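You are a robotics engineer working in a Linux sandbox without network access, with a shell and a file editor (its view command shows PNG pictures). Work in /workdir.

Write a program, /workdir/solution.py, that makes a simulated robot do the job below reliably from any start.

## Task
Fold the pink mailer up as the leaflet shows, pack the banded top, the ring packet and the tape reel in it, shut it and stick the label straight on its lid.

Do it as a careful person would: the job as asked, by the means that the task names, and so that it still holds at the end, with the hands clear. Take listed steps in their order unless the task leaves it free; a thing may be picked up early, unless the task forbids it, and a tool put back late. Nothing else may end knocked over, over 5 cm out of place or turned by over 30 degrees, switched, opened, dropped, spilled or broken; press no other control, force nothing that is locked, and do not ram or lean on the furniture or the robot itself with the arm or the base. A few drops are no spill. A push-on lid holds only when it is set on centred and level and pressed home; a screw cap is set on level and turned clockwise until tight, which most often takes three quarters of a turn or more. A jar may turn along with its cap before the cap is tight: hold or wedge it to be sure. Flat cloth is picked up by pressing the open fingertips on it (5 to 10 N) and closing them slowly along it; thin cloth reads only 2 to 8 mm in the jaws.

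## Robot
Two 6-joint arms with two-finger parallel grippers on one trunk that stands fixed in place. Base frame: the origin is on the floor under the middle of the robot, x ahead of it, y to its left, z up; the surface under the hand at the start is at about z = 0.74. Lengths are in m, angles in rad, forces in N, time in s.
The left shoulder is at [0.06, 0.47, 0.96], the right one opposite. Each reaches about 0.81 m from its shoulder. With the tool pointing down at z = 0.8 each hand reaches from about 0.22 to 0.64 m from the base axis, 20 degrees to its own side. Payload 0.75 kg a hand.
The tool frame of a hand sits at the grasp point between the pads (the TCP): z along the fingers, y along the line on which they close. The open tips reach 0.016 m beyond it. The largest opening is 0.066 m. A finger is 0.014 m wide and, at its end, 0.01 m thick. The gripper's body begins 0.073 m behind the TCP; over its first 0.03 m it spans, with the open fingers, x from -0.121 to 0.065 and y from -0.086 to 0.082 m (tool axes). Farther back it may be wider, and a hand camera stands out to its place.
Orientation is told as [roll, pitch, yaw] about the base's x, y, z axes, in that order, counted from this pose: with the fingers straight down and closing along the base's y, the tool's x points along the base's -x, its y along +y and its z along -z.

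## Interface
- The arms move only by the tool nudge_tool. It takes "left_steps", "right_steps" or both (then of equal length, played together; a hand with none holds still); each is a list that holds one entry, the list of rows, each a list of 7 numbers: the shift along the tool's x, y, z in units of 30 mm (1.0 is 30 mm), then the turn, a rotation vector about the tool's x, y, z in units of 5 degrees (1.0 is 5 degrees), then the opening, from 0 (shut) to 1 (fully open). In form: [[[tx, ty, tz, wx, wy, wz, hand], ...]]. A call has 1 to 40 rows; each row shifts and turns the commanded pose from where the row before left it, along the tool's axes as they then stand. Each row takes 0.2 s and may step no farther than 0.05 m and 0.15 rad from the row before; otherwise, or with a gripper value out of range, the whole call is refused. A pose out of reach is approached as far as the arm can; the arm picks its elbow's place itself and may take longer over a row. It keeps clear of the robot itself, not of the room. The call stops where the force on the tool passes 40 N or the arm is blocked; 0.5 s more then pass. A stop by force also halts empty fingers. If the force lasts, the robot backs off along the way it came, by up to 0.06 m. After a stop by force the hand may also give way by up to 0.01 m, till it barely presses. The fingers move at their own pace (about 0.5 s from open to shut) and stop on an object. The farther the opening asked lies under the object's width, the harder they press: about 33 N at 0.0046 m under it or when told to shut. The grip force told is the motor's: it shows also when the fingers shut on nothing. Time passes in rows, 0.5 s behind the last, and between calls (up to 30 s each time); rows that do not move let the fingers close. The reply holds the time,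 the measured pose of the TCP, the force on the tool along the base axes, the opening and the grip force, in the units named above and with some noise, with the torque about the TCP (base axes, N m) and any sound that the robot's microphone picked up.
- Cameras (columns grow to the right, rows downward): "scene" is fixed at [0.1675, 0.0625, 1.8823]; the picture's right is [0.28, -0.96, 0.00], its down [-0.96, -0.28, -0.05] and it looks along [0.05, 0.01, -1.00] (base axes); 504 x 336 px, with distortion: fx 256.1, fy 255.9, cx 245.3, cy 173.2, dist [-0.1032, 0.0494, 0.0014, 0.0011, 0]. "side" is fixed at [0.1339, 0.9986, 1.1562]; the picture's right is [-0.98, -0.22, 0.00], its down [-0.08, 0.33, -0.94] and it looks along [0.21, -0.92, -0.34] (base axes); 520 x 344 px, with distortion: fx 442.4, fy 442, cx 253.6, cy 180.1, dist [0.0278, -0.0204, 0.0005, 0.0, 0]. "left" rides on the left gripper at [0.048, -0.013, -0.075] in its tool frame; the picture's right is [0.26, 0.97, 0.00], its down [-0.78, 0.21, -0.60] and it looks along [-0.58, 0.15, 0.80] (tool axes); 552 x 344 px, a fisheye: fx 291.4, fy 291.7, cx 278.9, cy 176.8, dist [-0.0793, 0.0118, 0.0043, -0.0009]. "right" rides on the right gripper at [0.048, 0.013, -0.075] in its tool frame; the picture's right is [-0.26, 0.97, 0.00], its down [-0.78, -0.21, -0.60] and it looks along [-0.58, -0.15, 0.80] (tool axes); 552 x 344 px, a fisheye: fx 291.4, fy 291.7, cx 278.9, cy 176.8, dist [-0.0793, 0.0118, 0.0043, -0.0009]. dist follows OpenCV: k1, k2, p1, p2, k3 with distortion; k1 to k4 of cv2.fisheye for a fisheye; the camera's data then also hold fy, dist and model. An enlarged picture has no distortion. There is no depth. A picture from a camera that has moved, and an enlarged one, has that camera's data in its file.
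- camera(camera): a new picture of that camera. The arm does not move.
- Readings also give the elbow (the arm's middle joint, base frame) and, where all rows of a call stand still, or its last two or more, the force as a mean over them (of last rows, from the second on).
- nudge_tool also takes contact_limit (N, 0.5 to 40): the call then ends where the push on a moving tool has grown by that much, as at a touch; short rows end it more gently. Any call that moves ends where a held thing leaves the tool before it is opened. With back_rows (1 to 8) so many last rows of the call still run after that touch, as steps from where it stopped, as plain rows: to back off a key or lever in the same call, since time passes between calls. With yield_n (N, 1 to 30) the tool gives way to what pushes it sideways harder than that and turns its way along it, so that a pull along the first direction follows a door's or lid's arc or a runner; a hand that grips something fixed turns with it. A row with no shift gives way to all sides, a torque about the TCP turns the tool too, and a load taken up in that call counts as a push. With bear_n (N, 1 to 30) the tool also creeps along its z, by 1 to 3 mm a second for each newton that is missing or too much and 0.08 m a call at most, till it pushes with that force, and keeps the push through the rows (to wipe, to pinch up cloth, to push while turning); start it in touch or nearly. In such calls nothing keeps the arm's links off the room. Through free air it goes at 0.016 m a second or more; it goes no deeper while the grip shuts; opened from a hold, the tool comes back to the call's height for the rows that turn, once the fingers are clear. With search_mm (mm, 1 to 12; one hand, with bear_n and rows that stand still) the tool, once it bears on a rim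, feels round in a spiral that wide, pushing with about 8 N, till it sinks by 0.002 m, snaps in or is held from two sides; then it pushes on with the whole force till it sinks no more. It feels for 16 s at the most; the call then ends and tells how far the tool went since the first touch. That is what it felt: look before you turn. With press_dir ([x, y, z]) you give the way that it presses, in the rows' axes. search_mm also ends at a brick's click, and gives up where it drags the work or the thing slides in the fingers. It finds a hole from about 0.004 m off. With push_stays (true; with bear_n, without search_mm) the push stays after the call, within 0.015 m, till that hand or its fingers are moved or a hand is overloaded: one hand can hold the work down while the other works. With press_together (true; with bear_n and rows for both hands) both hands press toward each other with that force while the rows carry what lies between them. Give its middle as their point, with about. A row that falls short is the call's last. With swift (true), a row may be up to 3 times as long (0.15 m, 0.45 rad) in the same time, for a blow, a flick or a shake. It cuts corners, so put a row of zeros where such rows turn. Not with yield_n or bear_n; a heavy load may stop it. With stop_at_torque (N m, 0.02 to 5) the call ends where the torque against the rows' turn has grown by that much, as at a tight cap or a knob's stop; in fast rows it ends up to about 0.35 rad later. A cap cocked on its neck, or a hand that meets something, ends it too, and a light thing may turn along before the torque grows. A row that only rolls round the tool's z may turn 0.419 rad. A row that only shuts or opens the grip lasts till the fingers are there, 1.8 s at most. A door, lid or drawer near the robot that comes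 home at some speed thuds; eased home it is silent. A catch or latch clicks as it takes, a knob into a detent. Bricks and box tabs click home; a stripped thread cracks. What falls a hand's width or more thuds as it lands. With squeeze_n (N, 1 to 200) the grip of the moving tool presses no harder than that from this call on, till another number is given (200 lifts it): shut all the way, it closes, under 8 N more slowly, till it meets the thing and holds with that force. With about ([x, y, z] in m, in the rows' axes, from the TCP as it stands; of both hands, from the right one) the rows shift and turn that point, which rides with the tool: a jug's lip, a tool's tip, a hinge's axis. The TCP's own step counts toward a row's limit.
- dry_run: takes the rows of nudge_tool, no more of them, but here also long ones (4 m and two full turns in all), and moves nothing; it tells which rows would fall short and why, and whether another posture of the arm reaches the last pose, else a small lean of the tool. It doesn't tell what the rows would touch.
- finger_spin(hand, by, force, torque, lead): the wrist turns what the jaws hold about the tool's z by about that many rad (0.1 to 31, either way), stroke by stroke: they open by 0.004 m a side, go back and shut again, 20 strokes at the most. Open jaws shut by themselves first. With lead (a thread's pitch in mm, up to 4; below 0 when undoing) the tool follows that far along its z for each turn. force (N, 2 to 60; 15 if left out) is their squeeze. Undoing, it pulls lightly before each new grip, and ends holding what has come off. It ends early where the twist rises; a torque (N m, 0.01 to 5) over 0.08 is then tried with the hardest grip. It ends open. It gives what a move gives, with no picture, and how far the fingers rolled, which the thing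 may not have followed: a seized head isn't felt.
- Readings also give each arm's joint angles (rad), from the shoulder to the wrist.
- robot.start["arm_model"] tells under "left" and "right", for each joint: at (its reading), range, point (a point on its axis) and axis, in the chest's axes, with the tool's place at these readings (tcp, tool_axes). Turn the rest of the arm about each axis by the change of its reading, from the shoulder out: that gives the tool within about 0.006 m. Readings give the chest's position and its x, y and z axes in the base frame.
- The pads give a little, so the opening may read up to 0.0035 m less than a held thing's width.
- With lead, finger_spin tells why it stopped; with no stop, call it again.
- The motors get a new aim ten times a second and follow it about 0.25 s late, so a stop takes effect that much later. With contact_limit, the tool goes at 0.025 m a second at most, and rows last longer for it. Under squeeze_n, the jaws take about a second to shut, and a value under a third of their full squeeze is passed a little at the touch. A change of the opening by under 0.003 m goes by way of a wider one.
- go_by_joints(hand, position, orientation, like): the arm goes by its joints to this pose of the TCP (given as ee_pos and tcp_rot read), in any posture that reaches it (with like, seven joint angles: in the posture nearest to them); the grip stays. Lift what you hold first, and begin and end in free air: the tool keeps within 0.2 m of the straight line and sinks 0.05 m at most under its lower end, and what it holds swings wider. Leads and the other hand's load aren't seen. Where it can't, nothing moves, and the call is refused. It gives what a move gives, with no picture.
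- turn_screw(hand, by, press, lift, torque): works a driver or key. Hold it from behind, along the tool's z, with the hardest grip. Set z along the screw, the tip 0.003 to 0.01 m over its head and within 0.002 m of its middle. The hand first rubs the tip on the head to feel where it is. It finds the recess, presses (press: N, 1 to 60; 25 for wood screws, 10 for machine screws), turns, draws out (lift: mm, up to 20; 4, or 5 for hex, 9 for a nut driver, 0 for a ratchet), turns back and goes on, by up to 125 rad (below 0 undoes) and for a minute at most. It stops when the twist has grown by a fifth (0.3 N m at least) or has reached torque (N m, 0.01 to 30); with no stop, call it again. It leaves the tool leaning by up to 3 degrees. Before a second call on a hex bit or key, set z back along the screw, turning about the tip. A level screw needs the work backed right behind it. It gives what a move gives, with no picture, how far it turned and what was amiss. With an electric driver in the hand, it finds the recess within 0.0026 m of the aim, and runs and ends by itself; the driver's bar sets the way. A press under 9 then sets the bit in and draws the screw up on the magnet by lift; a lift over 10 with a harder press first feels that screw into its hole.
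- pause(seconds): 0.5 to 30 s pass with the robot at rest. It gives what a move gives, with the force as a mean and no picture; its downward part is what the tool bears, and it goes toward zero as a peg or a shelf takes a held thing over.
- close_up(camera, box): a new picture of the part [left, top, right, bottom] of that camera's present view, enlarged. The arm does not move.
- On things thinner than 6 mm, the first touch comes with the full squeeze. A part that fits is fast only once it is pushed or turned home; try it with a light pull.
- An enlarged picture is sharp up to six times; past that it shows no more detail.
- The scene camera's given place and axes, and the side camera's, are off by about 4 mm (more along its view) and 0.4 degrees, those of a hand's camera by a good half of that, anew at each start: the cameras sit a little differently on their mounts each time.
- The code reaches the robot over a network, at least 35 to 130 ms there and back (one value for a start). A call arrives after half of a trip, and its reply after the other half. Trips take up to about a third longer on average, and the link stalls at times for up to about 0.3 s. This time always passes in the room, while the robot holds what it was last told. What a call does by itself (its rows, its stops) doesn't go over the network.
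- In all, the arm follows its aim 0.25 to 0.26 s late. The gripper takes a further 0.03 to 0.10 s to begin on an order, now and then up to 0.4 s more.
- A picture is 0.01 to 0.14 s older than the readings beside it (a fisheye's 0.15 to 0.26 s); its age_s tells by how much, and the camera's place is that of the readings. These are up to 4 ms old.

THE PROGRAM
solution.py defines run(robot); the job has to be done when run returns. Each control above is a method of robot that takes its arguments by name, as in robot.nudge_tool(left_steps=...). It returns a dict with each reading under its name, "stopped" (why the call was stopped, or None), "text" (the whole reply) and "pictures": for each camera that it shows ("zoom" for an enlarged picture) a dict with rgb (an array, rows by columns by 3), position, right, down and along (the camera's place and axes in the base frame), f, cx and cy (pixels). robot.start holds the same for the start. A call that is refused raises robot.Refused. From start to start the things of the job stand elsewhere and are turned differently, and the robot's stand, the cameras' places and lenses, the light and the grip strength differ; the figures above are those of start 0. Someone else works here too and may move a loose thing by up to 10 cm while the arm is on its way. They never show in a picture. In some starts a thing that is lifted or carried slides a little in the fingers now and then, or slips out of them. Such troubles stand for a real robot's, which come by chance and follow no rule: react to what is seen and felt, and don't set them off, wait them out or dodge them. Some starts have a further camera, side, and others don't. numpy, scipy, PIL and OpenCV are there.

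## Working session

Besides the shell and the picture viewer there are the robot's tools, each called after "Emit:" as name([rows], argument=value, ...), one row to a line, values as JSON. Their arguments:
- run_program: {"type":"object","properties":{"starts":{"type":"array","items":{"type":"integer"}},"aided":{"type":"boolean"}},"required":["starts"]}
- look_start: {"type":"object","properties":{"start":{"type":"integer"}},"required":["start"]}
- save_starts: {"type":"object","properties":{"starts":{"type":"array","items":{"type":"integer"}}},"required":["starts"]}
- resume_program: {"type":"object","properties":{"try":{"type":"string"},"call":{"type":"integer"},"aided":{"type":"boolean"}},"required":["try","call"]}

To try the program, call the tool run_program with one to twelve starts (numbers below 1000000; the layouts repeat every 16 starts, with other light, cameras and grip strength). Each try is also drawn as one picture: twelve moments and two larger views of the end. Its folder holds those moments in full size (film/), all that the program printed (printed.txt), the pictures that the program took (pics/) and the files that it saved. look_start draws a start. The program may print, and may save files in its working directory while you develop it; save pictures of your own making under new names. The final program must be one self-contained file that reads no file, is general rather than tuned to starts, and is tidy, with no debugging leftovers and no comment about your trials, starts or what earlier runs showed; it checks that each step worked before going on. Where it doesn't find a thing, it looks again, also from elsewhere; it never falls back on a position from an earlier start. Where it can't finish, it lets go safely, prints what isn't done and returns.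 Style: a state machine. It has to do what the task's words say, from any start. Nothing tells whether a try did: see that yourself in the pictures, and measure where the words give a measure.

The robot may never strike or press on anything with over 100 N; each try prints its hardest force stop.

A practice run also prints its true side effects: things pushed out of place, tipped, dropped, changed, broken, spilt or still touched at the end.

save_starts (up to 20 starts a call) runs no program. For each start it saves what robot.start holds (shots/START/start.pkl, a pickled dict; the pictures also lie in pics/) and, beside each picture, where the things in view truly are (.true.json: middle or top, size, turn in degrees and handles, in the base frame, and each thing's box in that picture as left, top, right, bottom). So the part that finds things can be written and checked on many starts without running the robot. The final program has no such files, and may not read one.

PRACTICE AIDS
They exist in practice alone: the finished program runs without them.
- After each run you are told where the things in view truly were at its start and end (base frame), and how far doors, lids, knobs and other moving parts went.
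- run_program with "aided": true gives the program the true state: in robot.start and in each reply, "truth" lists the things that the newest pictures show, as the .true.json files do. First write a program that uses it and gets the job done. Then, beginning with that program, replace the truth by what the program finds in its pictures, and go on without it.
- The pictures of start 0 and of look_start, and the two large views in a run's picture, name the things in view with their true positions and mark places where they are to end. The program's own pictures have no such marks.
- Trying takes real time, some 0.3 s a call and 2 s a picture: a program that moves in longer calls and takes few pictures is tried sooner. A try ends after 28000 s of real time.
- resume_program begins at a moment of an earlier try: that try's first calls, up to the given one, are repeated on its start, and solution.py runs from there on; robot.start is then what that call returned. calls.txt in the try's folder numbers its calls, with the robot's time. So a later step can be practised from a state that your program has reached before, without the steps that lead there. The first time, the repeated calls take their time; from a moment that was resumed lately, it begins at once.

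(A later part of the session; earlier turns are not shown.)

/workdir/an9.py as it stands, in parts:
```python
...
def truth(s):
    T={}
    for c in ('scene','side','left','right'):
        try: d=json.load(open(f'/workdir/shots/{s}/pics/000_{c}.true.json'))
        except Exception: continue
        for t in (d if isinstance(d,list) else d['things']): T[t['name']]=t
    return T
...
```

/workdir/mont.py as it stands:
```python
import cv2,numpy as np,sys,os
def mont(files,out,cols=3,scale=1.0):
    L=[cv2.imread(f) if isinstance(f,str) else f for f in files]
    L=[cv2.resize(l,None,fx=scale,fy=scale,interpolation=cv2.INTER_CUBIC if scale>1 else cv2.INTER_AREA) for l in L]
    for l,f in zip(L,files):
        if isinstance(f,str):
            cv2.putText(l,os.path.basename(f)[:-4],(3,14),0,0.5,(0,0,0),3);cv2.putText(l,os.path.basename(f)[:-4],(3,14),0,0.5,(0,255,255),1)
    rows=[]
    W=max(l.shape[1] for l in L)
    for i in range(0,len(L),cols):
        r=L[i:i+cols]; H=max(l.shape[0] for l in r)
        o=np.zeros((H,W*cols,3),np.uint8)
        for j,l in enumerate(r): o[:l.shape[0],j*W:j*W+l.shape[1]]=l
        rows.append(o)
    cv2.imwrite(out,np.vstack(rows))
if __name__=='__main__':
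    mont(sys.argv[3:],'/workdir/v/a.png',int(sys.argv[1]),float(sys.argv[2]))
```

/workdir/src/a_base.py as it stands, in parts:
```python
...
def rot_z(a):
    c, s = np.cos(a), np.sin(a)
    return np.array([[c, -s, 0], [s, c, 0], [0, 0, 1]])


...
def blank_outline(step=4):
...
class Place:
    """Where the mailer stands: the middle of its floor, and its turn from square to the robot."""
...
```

Emit:
run_program(starts=[5,0,3,9], aided=true)

```text
start 5: the program ran to its end; ended at 109 s after 78 calls; force stops 1, the hardest at 51 N; side effects: order box is still touched; picture: runs/089_start5/film.png
truly, at the start (base frame, m): pink mailer middle [0.334, 0.048, 0.741], turned -101.0 degrees; banded top middle [0.447, 0.372, 0.757], turned -83.0 degrees; pink mailer inside top [0.338, 0.047, 0.743], turned -101.0 degrees; ring packet middle [0.372, 0.389, 0.757], turned -95.0 degrees; tape reel middle [0.304, 0.341, 0.757], turned -87.0 degrees; label middle [0.325, -0.325, 0.815], turned -90.0 degrees; small green board middle [0.378, 0.369, 0.744], turned -87.0 degrees; pink mailer left inner wall middle [0.373, 0.243, 0.741], turned to 0.0 degrees (shut 90.0, open 0.0); pink mailer left wall top middle [0.365, 0.205, 0.741], turned to 0.0 degrees (shut 90.0, open 0.0); pink mailer right outer wall middle [0.31, -0.07, 0.741], turned to -0.0 degrees (shut 90.0, open 0.0); pink mailer right front ear middle [0.232, -0.035, 0.741], turned to -0.0 degrees (shut 90.0, open 0.0); pink mailer right wall top middle [0.302, -0.109, 0.741], turned to 0.0 degrees (shut 90.0, open 0.0); pink mailer front wall middle [0.25, 0.065, 0.741], turned to -0.0 degrees (shut 90.0, open 0.0); pink mailer left outer wall middle [0.357, 0.166, 0.741],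 turned to -0.0 degrees (shut 90.0, open 0.0); pink mailer right back ear middle [0.396, -0.068, 0.741], turned to 0.0 degrees (shut 90.0, open 0.0); pink mailer right inner wall middle [0.295, -0.147, 0.741], turned to 0.0 degrees (shut 90.0, open 0.0)
truly, at the end (base frame, m): pink mailer middle [0.301, 0.066, 0.742], turned -90.0 degrees; banded top middle [0.444, 0.376, 0.757], turned -87.0 degrees; pink mailer inside top [0.305, 0.066, 0.743], turned -90.0 degrees; ring packet middle [0.37, 0.397, 0.757], turned -99.0 degrees; tape reel middle [0.3, 0.352, 0.757], turned -90.0 degrees; label middle [0.325, -0.325, 0.815], turned -90.0 degrees; pink mailer left inner wall middle [0.299, 0.265, 0.742], turned to 0.0 degrees (shut 90.0, open 0.0); pink mailer left wall top middle [0.299, 0.226, 0.742], turned to 0.0 degrees (shut 90.0, open 0.0); pink mailer front wall middle [0.216, 0.065, 0.742], turned to 0.0 degrees (shut 90.0, open 0.0); pink mailer left outer wall middle [0.3, 0.186, 0.742], turned to 0.0 degrees (shut 90.0, open 0.0); pink mailer back wall middle [0.386, 0.067, 0.741], turned to -0.0 degrees (shut 90.0, open 0.0); pink mailer right outer wall middle [0.302, -0.054, 0.742], turned to 0.0 degrees (shut 90.0, open 0.0); pink mailer right front ear middle [0.218, -0.036, 0.742], turned to 0.0 degrees (shut 90.0, open 0.0); pink mailer left front ear middle [0.216, 0.167, 0.742], turned to 0.0 degrees (shut 90.0, open 0.0); pink mailer right back ear middle [0.386, -0.035, 0.742], turned to 0.0 degrees (shut 90.0, open 0.0); small green board middle [0.374, 0.377, 0.744], turned -91.0 degrees
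truly, parts that move: pink mailer left inner wall turns from 90 (shut) to 0 (open) degrees: 0 at the start, 0 to 0.2 on the way, 0 at the end; pink mailer left wall top turns from 90 (shut) to 0 (open) degrees: 0 at the start, 0 to 0.2 on the way, 0 at the end; pink mailer right outer wall turns from 90 (shut) to 0 (open) degrees: -0 at the start, -0 to -0 on the way, 0 at the end; pink mailer right front ear turns from 90 (shut) to 0 (open) degrees: -0 at the start, -0 to -0 on the way, 0 at the end; pink mailer right wall top turns from 90 (shut) to 0 (open) degrees: 0 at the start, 0 to 0.8 on the way, 0.8 at the end; pink mailer front wall turns from 90 (shut) to 0 (open) degrees: -0 at the start, -0 to -0 on the way, 0 at the end; pink mailer left outer wall turns from 90 (shut) to 0 (open) degrees: -0 at the start, -0 to -0 on the way, 0 at the end; pink mailer right back ear turns from 90 (shut) to 0 (open) degrees: 0 at the start, 0 to 0 on the way, 0 at the end
calibrated 12 0.86 [ 0.34   0.042 -0.208] [array([3.3, 3.9, 0.3, 0.4]), array([ 3.5,  3.8,  0.2, -0.2])]
  square [-40.2  18.6  11.9]
  look [21.5 -5.8 -3.6] 201 {}
[50]   : L[-96 -47 39] e[ 0 0 -1] F[-1 0 -5] w0 R[85 1 40] e[-2 -2 0] F[-1 0 -6] w0  | box [-5 -7  1] yaw 0.6 tilt 0
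  square [-21.5   5.8   3.6]
  look [11.1 -4.8 -2. ] 217 {}
[55]   : L[-100 -20 38] e[-1 1 -2] F[-2 0 -5] w0 R[90 -2 39] e[ 0 0 -1] F[-1 0 -5] w0  | box [-6 -7  2] yaw 1.0 tilt 0
  square [-11.1   4.8   2. ]
  look [ 8.  -1.8 -0.5] 207 {}
[60]   : L[-96 -13 39] e[ 1 -1 -1] F[ 0 -1 -5] w0 R[91 -4 40] e[-2 0 0] F[-2 1 -6] w0  | box [-6 -7  2] yaw 0.5 tilt 0
  square [-8.   1.8  0.5]
  look [ 7.1 -1.2 -0.2] 221 {}
[65]   : L[-96 -8 38] e[ 0 1 -2] F[ 0 0 -4] w0 R[93 -6 39] e[-1 -1 -1] F[ 0 0 -5] w0  | box [-5 -7  2] yaw 0.2 tilt 0
  square [-7.1  1.2  0.2]
== checkpoint start: call 65, t=94.1
  look [0.3 0.7 0.1] 301 {}
[71]   :   | box [-5 -6  1] yaw 0.1 tilt 0
  [75] STOP stopped in row 4 (left hand): the force on the tool passed its limit at 51 N (the readings are from after the stop); the commanded pose is now the measured one
FAILED in lifted Stopped('stopped in row 4 (left hand): the force on the tool passed its limit at 51 N (the readings are from after the stop); the commanded pose is now the measured one') ['File "/workdir/src/c_job.py", line 236, in pinch_flap', 'File "/workdir/src/c_job.py", line 201, in catch_flap', 'File "/workdir/src/c_job.py", line 33, in go', 'File "/workdir/src/b_move.py", line 145, in move']
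[78] 01 failed: L[-213 -23 14] e[0 0 0] F[-2 -2 6] w53  | box [-5 -6  2] yaw 0.1 tilt 0

start 0: the program ran to its end; ended at 462 s after 204 calls; force stops 0; side effects: order box right side is still touched; picture: runs/089_start0/film.png
truly, at the start (base frame, m): pink mailer middle [0.26, 0.005, 0.741], turned -114.0 degrees; banded top middle [0.398, 0.374, 0.757], turned -94.0 degrees; pink mailer inside top [0.264, 0.003, 0.743], turned -114.0 degrees; ring packet middle [0.309, 0.486, 0.748], turned 176.0 degrees; tape reel middle [0.251, 0.37, 0.757], turned -98.0 degrees; label middle [0.276, -0.337, 0.815], turned -91.0 degrees; pink mailer back wall middle [0.339, -0.03, 0.741], turned to -0.0 degrees (shut 90.0, open 0.0); pink mailer right back ear middle [0.296, -0.122, 0.741], turned to 0.0 degrees (shut 90.0, open 0.0); pink mailer left back ear middle [0.379, 0.063, 0.741], turned to 0.0 degrees (shut 90.0, open 0.0); pink mailer front wall middle [0.183, 0.04, 0.741], turned to -0.0 degrees (shut 90.0, open 0.0); pink mailer right outer wall middle [0.211, -0.105, 0.741], turned to -0.0 degrees (shut 90.0, open 0.0); pink mailer left outer wall middle [0.309, 0.115, 0.741], turned to -0.0 degrees (shut 90.0, open 0.0); pink mailer lid middle [0.415, -0.064, 0.741], turned to -0.0 degrees (shut 90.0, open 0.0); pink mailer right front ear middle [0.142, -0.053, 0.741], turned to -0.0 degrees (shut 90.0, open 0.0); pink mailer left front ear middle [0.225, 0.132, 0.741], turned to -0.0 degrees (shut 90.0, open 0.0); pink mailer right wall top middle [0.195, -0.141, 0.741], turned to 0.0 degrees (shut 90.0, open 0.0)
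truly, at the end (base frame, m): pink mailer middle [0.415, 0.067, 0.742], turned -88.0 degrees; banded top middle [0.399, 0.366, 0.757], turned -96.0 degrees; pink mailer inside top [0.419, 0.068, 0.743], turned -88.0 degrees; ring packet middle [0.309, 0.486, 0.748], turned 176.0 degrees; tape reel middle [0.252, 0.366, 0.757], turned -100.0 degrees; label middle [0.276, -0.337, 0.815], turned -91.0 degrees; pink mailer right wall top middle [0.421, -0.092, 0.741], turned to 1.5 degrees (shut 90.0, open 0.0); pink mailer right outer wall middle [0.42, -0.052, 0.741], turned to -0.1 degrees (shut 90.0, open 0.0); pink mailer left wall top middle [0.411, 0.148, 0.816], turned to 73.7 degrees (shut 90.0, open 0.0); pink mailer right inner wall middle [0.423, -0.131, 0.742], turned to 0.1 degrees (shut 90.0, open 0.0); pink mailer left inner wall middle [0.412, 0.144, 0.781], turned to 105.5 degrees (shut 90.0, open 0.0); pink mailer left outer wall middle [0.411, 0.151, 0.778], turned to 89.7 degrees (shut 90.0, open 0.0); pink mailer left lid wing middle [0.477, 0.168, 0.86], turned to 12.5 degrees (shut 90.0, open 0.0); pink mailer right back ear middle [0.453, -0.011, 0.78], turned to 88.6 degrees (shut 90.0, open 0.0); pink mailer left front ear middle [0.377, 0.146, 0.78], turned to 89.4 degrees (shut 90.0, open 0.0); pink mailer right front ear middle [0.384, -0.016, 0.78], turned to 82.7 degrees (shut 90.0, open 0.0)
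truly, parts that move: pink mailer back wall turns from 90 (shut) to 0 (open) degrees: -0 at the start, -1.5 to 100.2 on the way, 80.3 at the end; pink mailer right back ear turns from 90 (shut) to 0 (open) degrees: 0 at the start, -8.8 to 152.2 on the way, 88.6 at the end; pink mailer left back ear turns from 90 (shut) to 0 (open) degrees: 0 at the start, -8.8 to 148.1 on the way, 89.4 at the end; pink mailer front wall turns from 90 (shut) to 0 (open) degrees: -0 at the start, -0 to 138.2 on the way, 79.2 at the end; pink mailer right outer wall turns from 90 (shut) to 0 (open) degrees: -0 at the start, -1.8 to 3.9 on the way, -0.1 at the end; pink mailer left outer wall turns from 90 (shut) to 0 (open) degrees: -0 at the start, -0.5 to 89.9 on the way, 89.7 at the end; pink mailer lid turns from 90 (shut) to 0 (open) degrees: -0 at the start, -0 to 7.8 on the way, 0.6 at the end; pink mailer right front ear turns from 90 (shut) to 0 (open) degrees: -0 at the start, -4.5 to 144.3 on the way, 82.7 at the end
calibrated 12 1.04 [ 0.254  0.003 -0.426] [array([ 3.9,  3.1,  0.5, -0. ]), array([3.9, 3.5, 0.3, 0.1])]
  square [45.5 48.2 24.4]
  look [ 1.8 -0.9 -0.5] 276 {}
[50]   : L[-102 -11 38] e[-1 -1 -2] F[ 0 -1 -7] w0 R[70 72 41] e[-1 1 1] F[-1 1 -6] w0  | box [-3  6  2] yaw 0.3 tilt 0
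  square [-1.8  0.9  4.3]
  look [ 1.8  2.2 -1.8] 259 {}
[55]   : L[-92 -12 40] e[0 0 0] F[-1 0 -5] w0 R[95 10 42] e[-2 1 2] F[-4 1 -5] w0  | box [-3  6  2] yaw -0.2 tilt 0
  square [-1.8 -2.2  1.8]
== checkpoint start: call 55, t=88.5
  look [ 0.3  0.5 -0. ] 348 {}
[62]   :   | box [-4  6  1] yaw -0.1 tilt 0
  edge -6.8 0.0
  edge 1.4 1.4
== checkpoint lifted: call 101, t=183.0
  look [-17.3  15.    0.2] 255 {'back': '21.8+-0.8'}
[107]   : R[148 151 120] e[2 1 3] F[-3 5 -4] w66  BW=21 FW=19 LIW=9 LWT=11 RLW=10 | box [-4  7  2] yaw -0.0 tilt 0
  look [-1.  -1.4  1.4] 287 {'back': '83.2+-0.1', 'front': '11.9+-0.9'}
[118]   :   LIW=9 LLW=13 LWT=11 | box [-3  6  1] yaw 0.1 tilt 0
== checkpoint back: call 118, t=240.4
  look [-7.1 -0.3 -0.5] 194 {}
[123]   :   LIW=9 LLW=12 LWT=11 | box [-4  6  1] yaw 0.5 tilt 0
  look [ 0.8 -0.5  0.1] 159 {'front': '16.0+-0.7'}
[130]   :   BW=72 FW=18 LIW=9 LLW=12 LWT=11 | box [-4  6  2] yaw 0.4 tilt 0
  look [6.8 0.8 0.4] 284 {'back': '74.1+-0.1', 'front': '79.5+-0.3'}
[138]   :   BW=72 FW=82 LIW=9 LLW=12 LWT=11 | box [-3  1  1] yaw -0.0 tilt 0
== checkpoint walls: call 138, t=298.4
  look [-4.  -0.4  0.2] 255 {'back': '68.9+-0.1', 'front': '72.5+-0.3'}
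[156]   :   BW=68 FW=73 RBE=89 RFE=83 | box [-3  6  2] yaw -0.3 tilt 0
  look [-0.8  1.6  0.5] 271 {'back': '70.4+-0.1', 'front': '72.2+-0.2'}
[168]   :   BW=69 FW=72 LBE=81 RBE=89 RFE=83 | box [-3  6  1] yaw 0.2 tilt 0
  look [-0.6  0.3  0. ] 253 {'back': '83.1+-0.1', 'front': '79.7+-2.4'}
[178]   :   BW=82 FW=82 LBE=81 RBE=89 RFE=83 | box [-2  6  2] yaw 0.2 tilt 0
== checkpoint ears: call 178, t=405.9
  look [-0.1  0.1 -0. ] 290 {}
[179]   :   BW=82 FW=82 LBE=81 RBE=89 RFE=83 | box [-2  6  2] yaw 0.2 tilt 0
  look [-0.3  1.4  0.5] 210 {'back': '81.0+-0.1', 'front': '96.0+-40.4'}
[188]   :   BW=80 FW=81 LBE=81 RBE=89 RFE=83 | box [-3  7  1] yaw -0.3 tilt 0
== checkpoint raised: call 188, t=425.8
FAILED in left AssertionError() ['File "/workdir/stages.py", line 80, in whole', 'File "/workdir/stages.py", line 26, in left']
[204] 01 failed: L[-78 -15 101] e[1 1 1] F[ 1 0 -5] w33  LFE=89 LIW=106 LLW=12 LOW=90 LWT=74 RBE=89 RFE=83 ltab u75.6 w2.2 | box [-3  4  2] yaw 0.7 tilt 0

start 3: the program ran to its end; ended at 118 s after 80 calls; force stops 1, the hardest at 50 N; side effects: order box is still touched; order board is still touched; picture: runs/089_start3/film.png
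truly, at the start (base frame, m): pink mailer middle [0.327, -0.014, 0.741], turned -125.0 degrees; banded top middle [0.421, 0.354, 0.757], turned -90.0 degrees; pink mailer inside top [0.33, -0.016, 0.743], turned -125.0 degrees; ring packet middle [0.439, 0.49, 0.748], turned -4.0 degrees; tape reel middle [0.275, 0.341, 0.757], turned -94.0 degrees; label middle [0.324, -0.325, 0.815], turned -90.0 degrees; small green board middle [0.352, 0.36, 0.744], turned -94.0 degrees; pink mailer back wall middle [0.397, -0.063, 0.741], turned to -0.0 degrees (shut 90.0, open 0.0); pink mailer front wall middle [0.257, 0.035, 0.741], turned to -0.0 degrees (shut 90.0, open 0.0); pink mailer left back ear middle [0.454, 0.021, 0.741], turned to 0.0 degrees (shut 90.0, open 0.0); pink mailer right back ear middle [0.337, -0.145, 0.741], turned to 0.0 degrees (shut 90.0, open 0.0); pink mailer left outer wall middle [0.396, 0.084, 0.741], turned to -0.0 degrees (shut 90.0, open 0.0); pink mailer right outer wall middle [0.258, -0.112, 0.741], turned to -0.0 degrees (shut 90.0, open 0.0); pink mailer lid middle [0.466, -0.112, 0.741], turned to -0.0 degrees (shut 90.0, open 0.0); pink mailer left front ear middle [0.317, 0.118, 0.741], turned to -0.0 degrees (shut 90.0, open 0.0); pink mailer left inner wall middle [0.442, 0.149, 0.741], turned to 0.0 degrees (shut 90.0, open 0.0)
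truly, at the end (base frame, m): pink mailer middle [0.3, 0.066, 0.741], turned -93.0 degrees; banded top middle [0.416, 0.364, 0.757], turned -95.0 degrees; pink mailer inside top [0.304, 0.066, 0.743], turned -93.0 degrees; ring packet middle [0.439, 0.49, 0.748], turned -4.0 degrees; tape reel middle [0.27, 0.359, 0.757], turned -98.0 degrees; label middle [0.324, -0.325, 0.815], turned -90.0 degrees; pink mailer left inner wall middle [0.309, 0.265, 0.742], turned to 0.1 degrees (shut 90.0, open 0.0); pink mailer left wall top middle [0.307, 0.226, 0.742], turned to 0.1 degrees (shut 90.0, open 0.0); pink mailer front wall middle [0.215, 0.07, 0.742], turned to 0.0 degrees (shut 90.0, open 0.0); pink mailer left outer wall middle [0.305, 0.186, 0.742], turned to 0.0 degrees (shut 90.0, open 0.0); pink mailer back wall middle [0.385, 0.063, 0.742], turned to 0.0 degrees (shut 90.0, open 0.0); pink mailer right outer wall middle [0.294, -0.053, 0.742], turned to 0.0 degrees (shut 90.0, open 0.0); small green board middle [0.347, 0.375, 0.744], turned -99.0 degrees; pink mailer right front ear middle [0.211, -0.031, 0.742], turned to 0.1 degrees (shut 90.0, open 0.0); pink mailer left front ear middle [0.22, 0.172, 0.742], turned to 0.0 degrees (shut 90.0, open 0.0); pink mailer right back ear middle [0.379, -0.039, 0.742], turned to 0.1 degrees (shut 90.0, open 0.0)
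truly, parts that move: pink mailer back wall turns from 90 (shut) to 0 (open) degrees: -0 at the start, -0 to -0 on the way, 0 at the end; pink mailer front wall turns from 90 (shut) to 0 (open) degrees: -0 at the start, -0 to -0 on the way, 0 at the end; pink mailer left back ear turns from 90 (shut) to 0 (open) degrees: 0 at the start, 0 to 0.1 on the way, 0.1 at the end; pink mailer right back ear turns from 90 (shut) to 0 (open) degrees: 0 at the start, 0 to 0.1 on the way, 0.1 at the end; pink mailer left outer wall turns from 90 (shut) to 0 (open) degrees: -0 at the start, -0 to -0 on the way, 0 at the end; pink mailer right outer wall turns from 90 (shut) to 0 (open) degrees: -0 at the start, -0 to -0 on the way, 0 at the end; pink mailer lid turns from 90 (shut) to 0 (open) degrees: -0 at the start, -0 to -0 on the way, -0 at the end; pink mailer left front ear turns from 90 (shut) to 0 (open) degrees: -0 at the start, -0 to -0 on the way, 0 at the end
calibrated 12 0.94 [ 0.333 -0.013 -0.606] [array([3.4, 4.2, 0.2, 0.4]), array([ 3.8,  3.9,  0.6, -0.1])]
  square [-33.   78.4  34.7]
  look [ 16.6 -10.3  -1.8] 261 {}
[50]   : L[-80 -76 40] e[2 0 0] F[-1 0 -7] w0 R[69 36 41] e[-2 -2 1] F[-3 1 -5] w0  | box [ 1 -5  2] yaw -0.1 tilt 0
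  square [-16.6  10.3  15.9]
  look [10.3 -2.6 -6.9] 214 {}
[55]   : L[-89 -47 41] e[0 0 1] F[ 0 0 -5] w0 R[86 27 41] e[0 1 1] F[-1 0 -5] w0  | box [ 0 -5  2] yaw -0.1 tilt 0
  square [-10.3   2.6   6.9]
  look [ 7.1  1.3 -3.3] 212 {}
[60]   : L[-91 -23 40] e[1 1 0] F[-1 -1 -7] w0 R[93 11 39] e[-2 1 -1] F[ 0 1 -5] w0  | box [ 0 -5  2] yaw -0.7 tilt 0
  square [-7.1 -1.3  3.3]
  look [ 4.3 -0.6 -2. ] 198 {}
[65]   : L[-96 -15 41] e[ 0 -2 1] F[-1 -1 -6] w0 R[95 5 42] e[1 1 2] F[ 0 0 -5] w0  | box [ 0 -5  2] yaw -1.0 tilt 0
  square [-4.3  0.6  2. ]
== checkpoint start: call 65, t=102.0
  look [ 0.6  1.5 -0. ] 286 {}
[71]   :   | box [ 0 -5  1] yaw -0.9 tilt 0
  [77] STOP stopped in row 4 (left hand): the force on the tool passed its limit at 50 N (the readings are from after the stop); the commanded pose is now the measured one
FAILED in lifted Stopped('stopped in row 4 (left hand): the force on the tool passed its limit at 50 N (the readings are from after the stop); the commanded pose is now the measured one') ['File "/workdir/src/c_job.py", line 236, in pinch_flap', 'File "/workdir/src/c_job.py", line 201, in catch_flap', 'File "/workdir/src/c_job.py", line 33, in go', 'File "/workdir/src/b_move.py", line 145, in move']
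[80] 01 failed: L[-214 -21 15] e[0 0 0] F[-2 -2 6] w53  | box [ 0 -5  1] yaw -0.9 tilt 0

start 9: the program ran to its end; ended at 293 s after 149 calls; force stops 1, the hardest at 40 N; side effects: order box left side is still touched; picture: runs/089_start9/film.png
truly, at the start (base frame, m): pink mailer middle [0.355, 0.087, 0.741], turned -82.0 degrees; banded top middle [0.426, 0.525, 0.754], turned 14.0 degrees; pink mailer inside top [0.359, 0.087, 0.743], turned -82.0 degrees; ring packet middle [0.505, 0.423, 0.757], turned -113.0 degrees; tape reel middle [0.426, 0.398, 0.757], turned -105.0 degrees; label middle [0.375, -0.325, 0.815], turned -90.0 degrees; pink mailer front wall middle [0.27, 0.075, 0.741], turned to -0.0 degrees (shut 90.0, open 0.0); pink mailer right front ear middle [0.285, -0.025, 0.741], turned to -0.0 degrees (shut 90.0, open 0.0); pink mailer right outer wall middle [0.371, -0.032, 0.741], turned to -0.0 degrees (shut 90.0, open 0.0); pink mailer right wall top middle [0.377, -0.072, 0.741], turned to 0.0 degrees (shut 90.0, open 0.0); pink mailer left front ear middle [0.257, 0.176, 0.741], turned to -0.0 degrees (shut 90.0, open 0.0); pink mailer right inner wall middle [0.382, -0.11, 0.741], turned to 0.0 degrees (shut 90.0, open 0.0); pink mailer right back ear middle [0.452, -0.002, 0.741], turned to 0.0 degrees (shut 90.0, open 0.0); pink mailer back wall middle [0.439, 0.098, 0.741], turned to -0.0 degrees (shut 90.0, open 0.0); pink mailer left outer wall middle [0.338, 0.206, 0.741], turned to -0.0 degrees (shut 90.0, open 0.0); pink mailer left back ear middle [0.424, 0.199, 0.741], turned to 0.0 degrees (shut 90.0, open 0.0)
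truly, at the end (base frame, m): pink mailer middle [0.395, 0.071, 0.741], turned -91.0 degrees; banded top middle [0.426, 0.525, 0.754], turned 14.0 degrees; pink mailer inside top [0.399, 0.071, 0.743], turned -91.0 degrees; ring packet middle [0.505, 0.423, 0.757], turned -113.0 degrees; tape reel middle [0.426, 0.398, 0.757], turned -105.0 degrees; label middle [0.375, -0.325, 0.815], turned -90.0 degrees; pink mailer left wall top middle [0.397, 0.231, 0.742], turned to 13.1 degrees (shut 90.0, open 0.0); pink mailer left outer wall middle [0.397, 0.191, 0.741], turned to -0.1 degrees (shut 90.0, open 0.0); pink mailer front wall middle [0.31, 0.072, 0.742], turned to 0.2 degrees (shut 90.0, open 0.0); pink mailer left inner wall middle [0.397, 0.267, 0.757], turned to 9.6 degrees (shut 90.0, open 0.0); pink mailer left back ear middle [0.46, 0.172, 0.773], turned to -0.8 degrees (shut 90.0, open 0.0); pink mailer right front ear middle [0.31, -0.03, 0.742], turned to 0.2 degrees (shut 90.0, open 0.0); pink mailer left front ear middle [0.312, 0.173, 0.742], turned to 1.3 degrees (shut 90.0, open 0.0); pink mailer left lid wing middle [0.484, 0.167, 0.855], turned to 22.3 degrees (shut 90.0, open 0.0); pink mailer right outer wall middle [0.394, -0.049, 0.741], turned to 0.0 degrees (shut 90.0, open 0.0); pink mailer back wall middle [0.459, 0.07, 0.775], turned to 66.1 degrees (shut 90.0, open 0.0)
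truly, parts that move: pink mailer front wall turns from 90 (shut) to 0 (open) degrees: -0 at the start, -0 to 0.9 on the way, 0.2 at the end; pink mailer right front ear turns from 90 (shut) to 0 (open) degrees: -0 at the start, -1.1 to 0.2 on the way, 0.2 at the end; pink mailer right outer wall turns from 90 (shut) to 0 (open) degrees: -0 at the start, -0 to 3 on the way, 0 at the end; pink mailer right wall top turns from 90 (shut) to 0 (open) degrees: 0 at the start, 0 to 0.5 on the way, 0.3 at the end; pink mailer left front ear turns from 90 (shut) to 0 (open) degrees: -0 at the start, -0 to 3.6 on the way, 1.3 at the end; pink mailer right inner wall turns from 90 (shut) to 0 (open) degrees: 0 at the start, 0 to 0.4 on the way, 0.4 at the end; pink mailer right back ear turns from 90 (shut) to 0 (open) degrees: 0 at the start, -0.3 to 0 on the way, -0.3 at the end; pink mailer back wall turns from 90 (shut) to 0 (open) degrees: -0 at the start, -0.8 to 132 on the way, 66.1 at the end
calibrated 12 1.34 [0.363 0.088 0.137] [array([ 4.3,  3.2,  0.6, -0.4]), array([ 3.8,  3.8,  0.6, -0.6])]
  square [-63.  -20.8  -7.9]
  look [15.2  3.3  2.3] 201 {}
[50]   : L[-92 -12 42] e[ 1 -1 2] F[ 1 0 -5] w0 R[ 93 -46 41] e[-1 -1 1] F[ 0 -1 -6] w0  | box [ 1 -8  2] yaw -0.3 tilt 0
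  square [-15.2  -3.3  -2.3]
  look [4.5 0.9 0.9] 237 {}
[55]   : L[-93 0 41] e[ 1 -1 1] F[ 0 1 -6] w0 R[95 -9 41] e[-1 1 1] F[ 0 0 -5] w0  | box [ 1 -9  2] yaw 0.1 tilt 0
  square [-4.5 -0.9 -0.9]
== checkpoint start: call 55, t=83.1
  look [ 0.   0.4 -0. ] 321 {}
[60]   :   | box [ 1 -9  1] yaw 0.1 tilt 0
  edge -4.1 0.0
  edge -1.3 0.7
  look [0.2 0.4 0. ] 328 {}
[74]   :   | box [ 2 -9  1] yaw 0.1 tilt 0
  edge -0.3 1.1
  look [0.1 0.2 0. ] 328 {}
[84]   :   | box [ 2 -9  1] yaw 0.1 tilt 0
  edge -1.5 1.1
== checkpoint lifted: call 118, t=213.2
  look [-34.4  17.1  -4.3] 251 {'back': '9.3+-0.4'}
[122]   : R[135 176 119] e[ 1 -1 1] F[-3 5 -3] w66  BW=11 LIW=10 LWT=13 | box [ 2 -8  1] yaw -0.2 tilt 0
  look [-15.1  -3.6  -4.4] 238 {'back': '78.0+-0.1', 'front': '0.1+-4.6'}
[133]   :   LIW=10 LLW=22 LWT=13 | box [ 2 -8  2] yaw 0.1 tilt 0
== checkpoint back: call 133, t=268.4
  look [-11.5  -5.5  -0.6] 143 {}
[138]   :   LIW=10 LLW=22 LWT=13 | box [ 1 -9  1] yaw -0.4 tilt 0
  look [-0.1  0.2  0. ] 154 {'front': '-1.0+-2.5'}
[143]   :   BW=66 LIW=10 LLW=22 LWT=13 | box [ 1 -8  1] yaw -0.4 tilt 0
  [146] STOP stopped in row 4 (right hand): the force on the tool passed its limit at 40 N (the readings are from after the stop); the commanded pose is now the measured one
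FAILED in walls Stopped('stopped in row 4 (right hand): the force on the tool passed its limit at 40 N (the readings are from after the stop); the commanded pose is now the measured one') ['File "/workdir/stages.py", line 12, in walls', 'File "/workdir/src/c_job.py", line 341, in crease_front', 'File "/workdir/src/c_job.py", line 33, in go', 'File "/workdir/src/b_move.py", line 145, in move']
[149] 01 failed: R[ 21 -111 6] e[0 0 0] F[-5 2 -2] w34  BW=66 LIW=10 LLW=22 LWT=13 | box [ 1 -8  1] yaw -0.4 tilt 0
```

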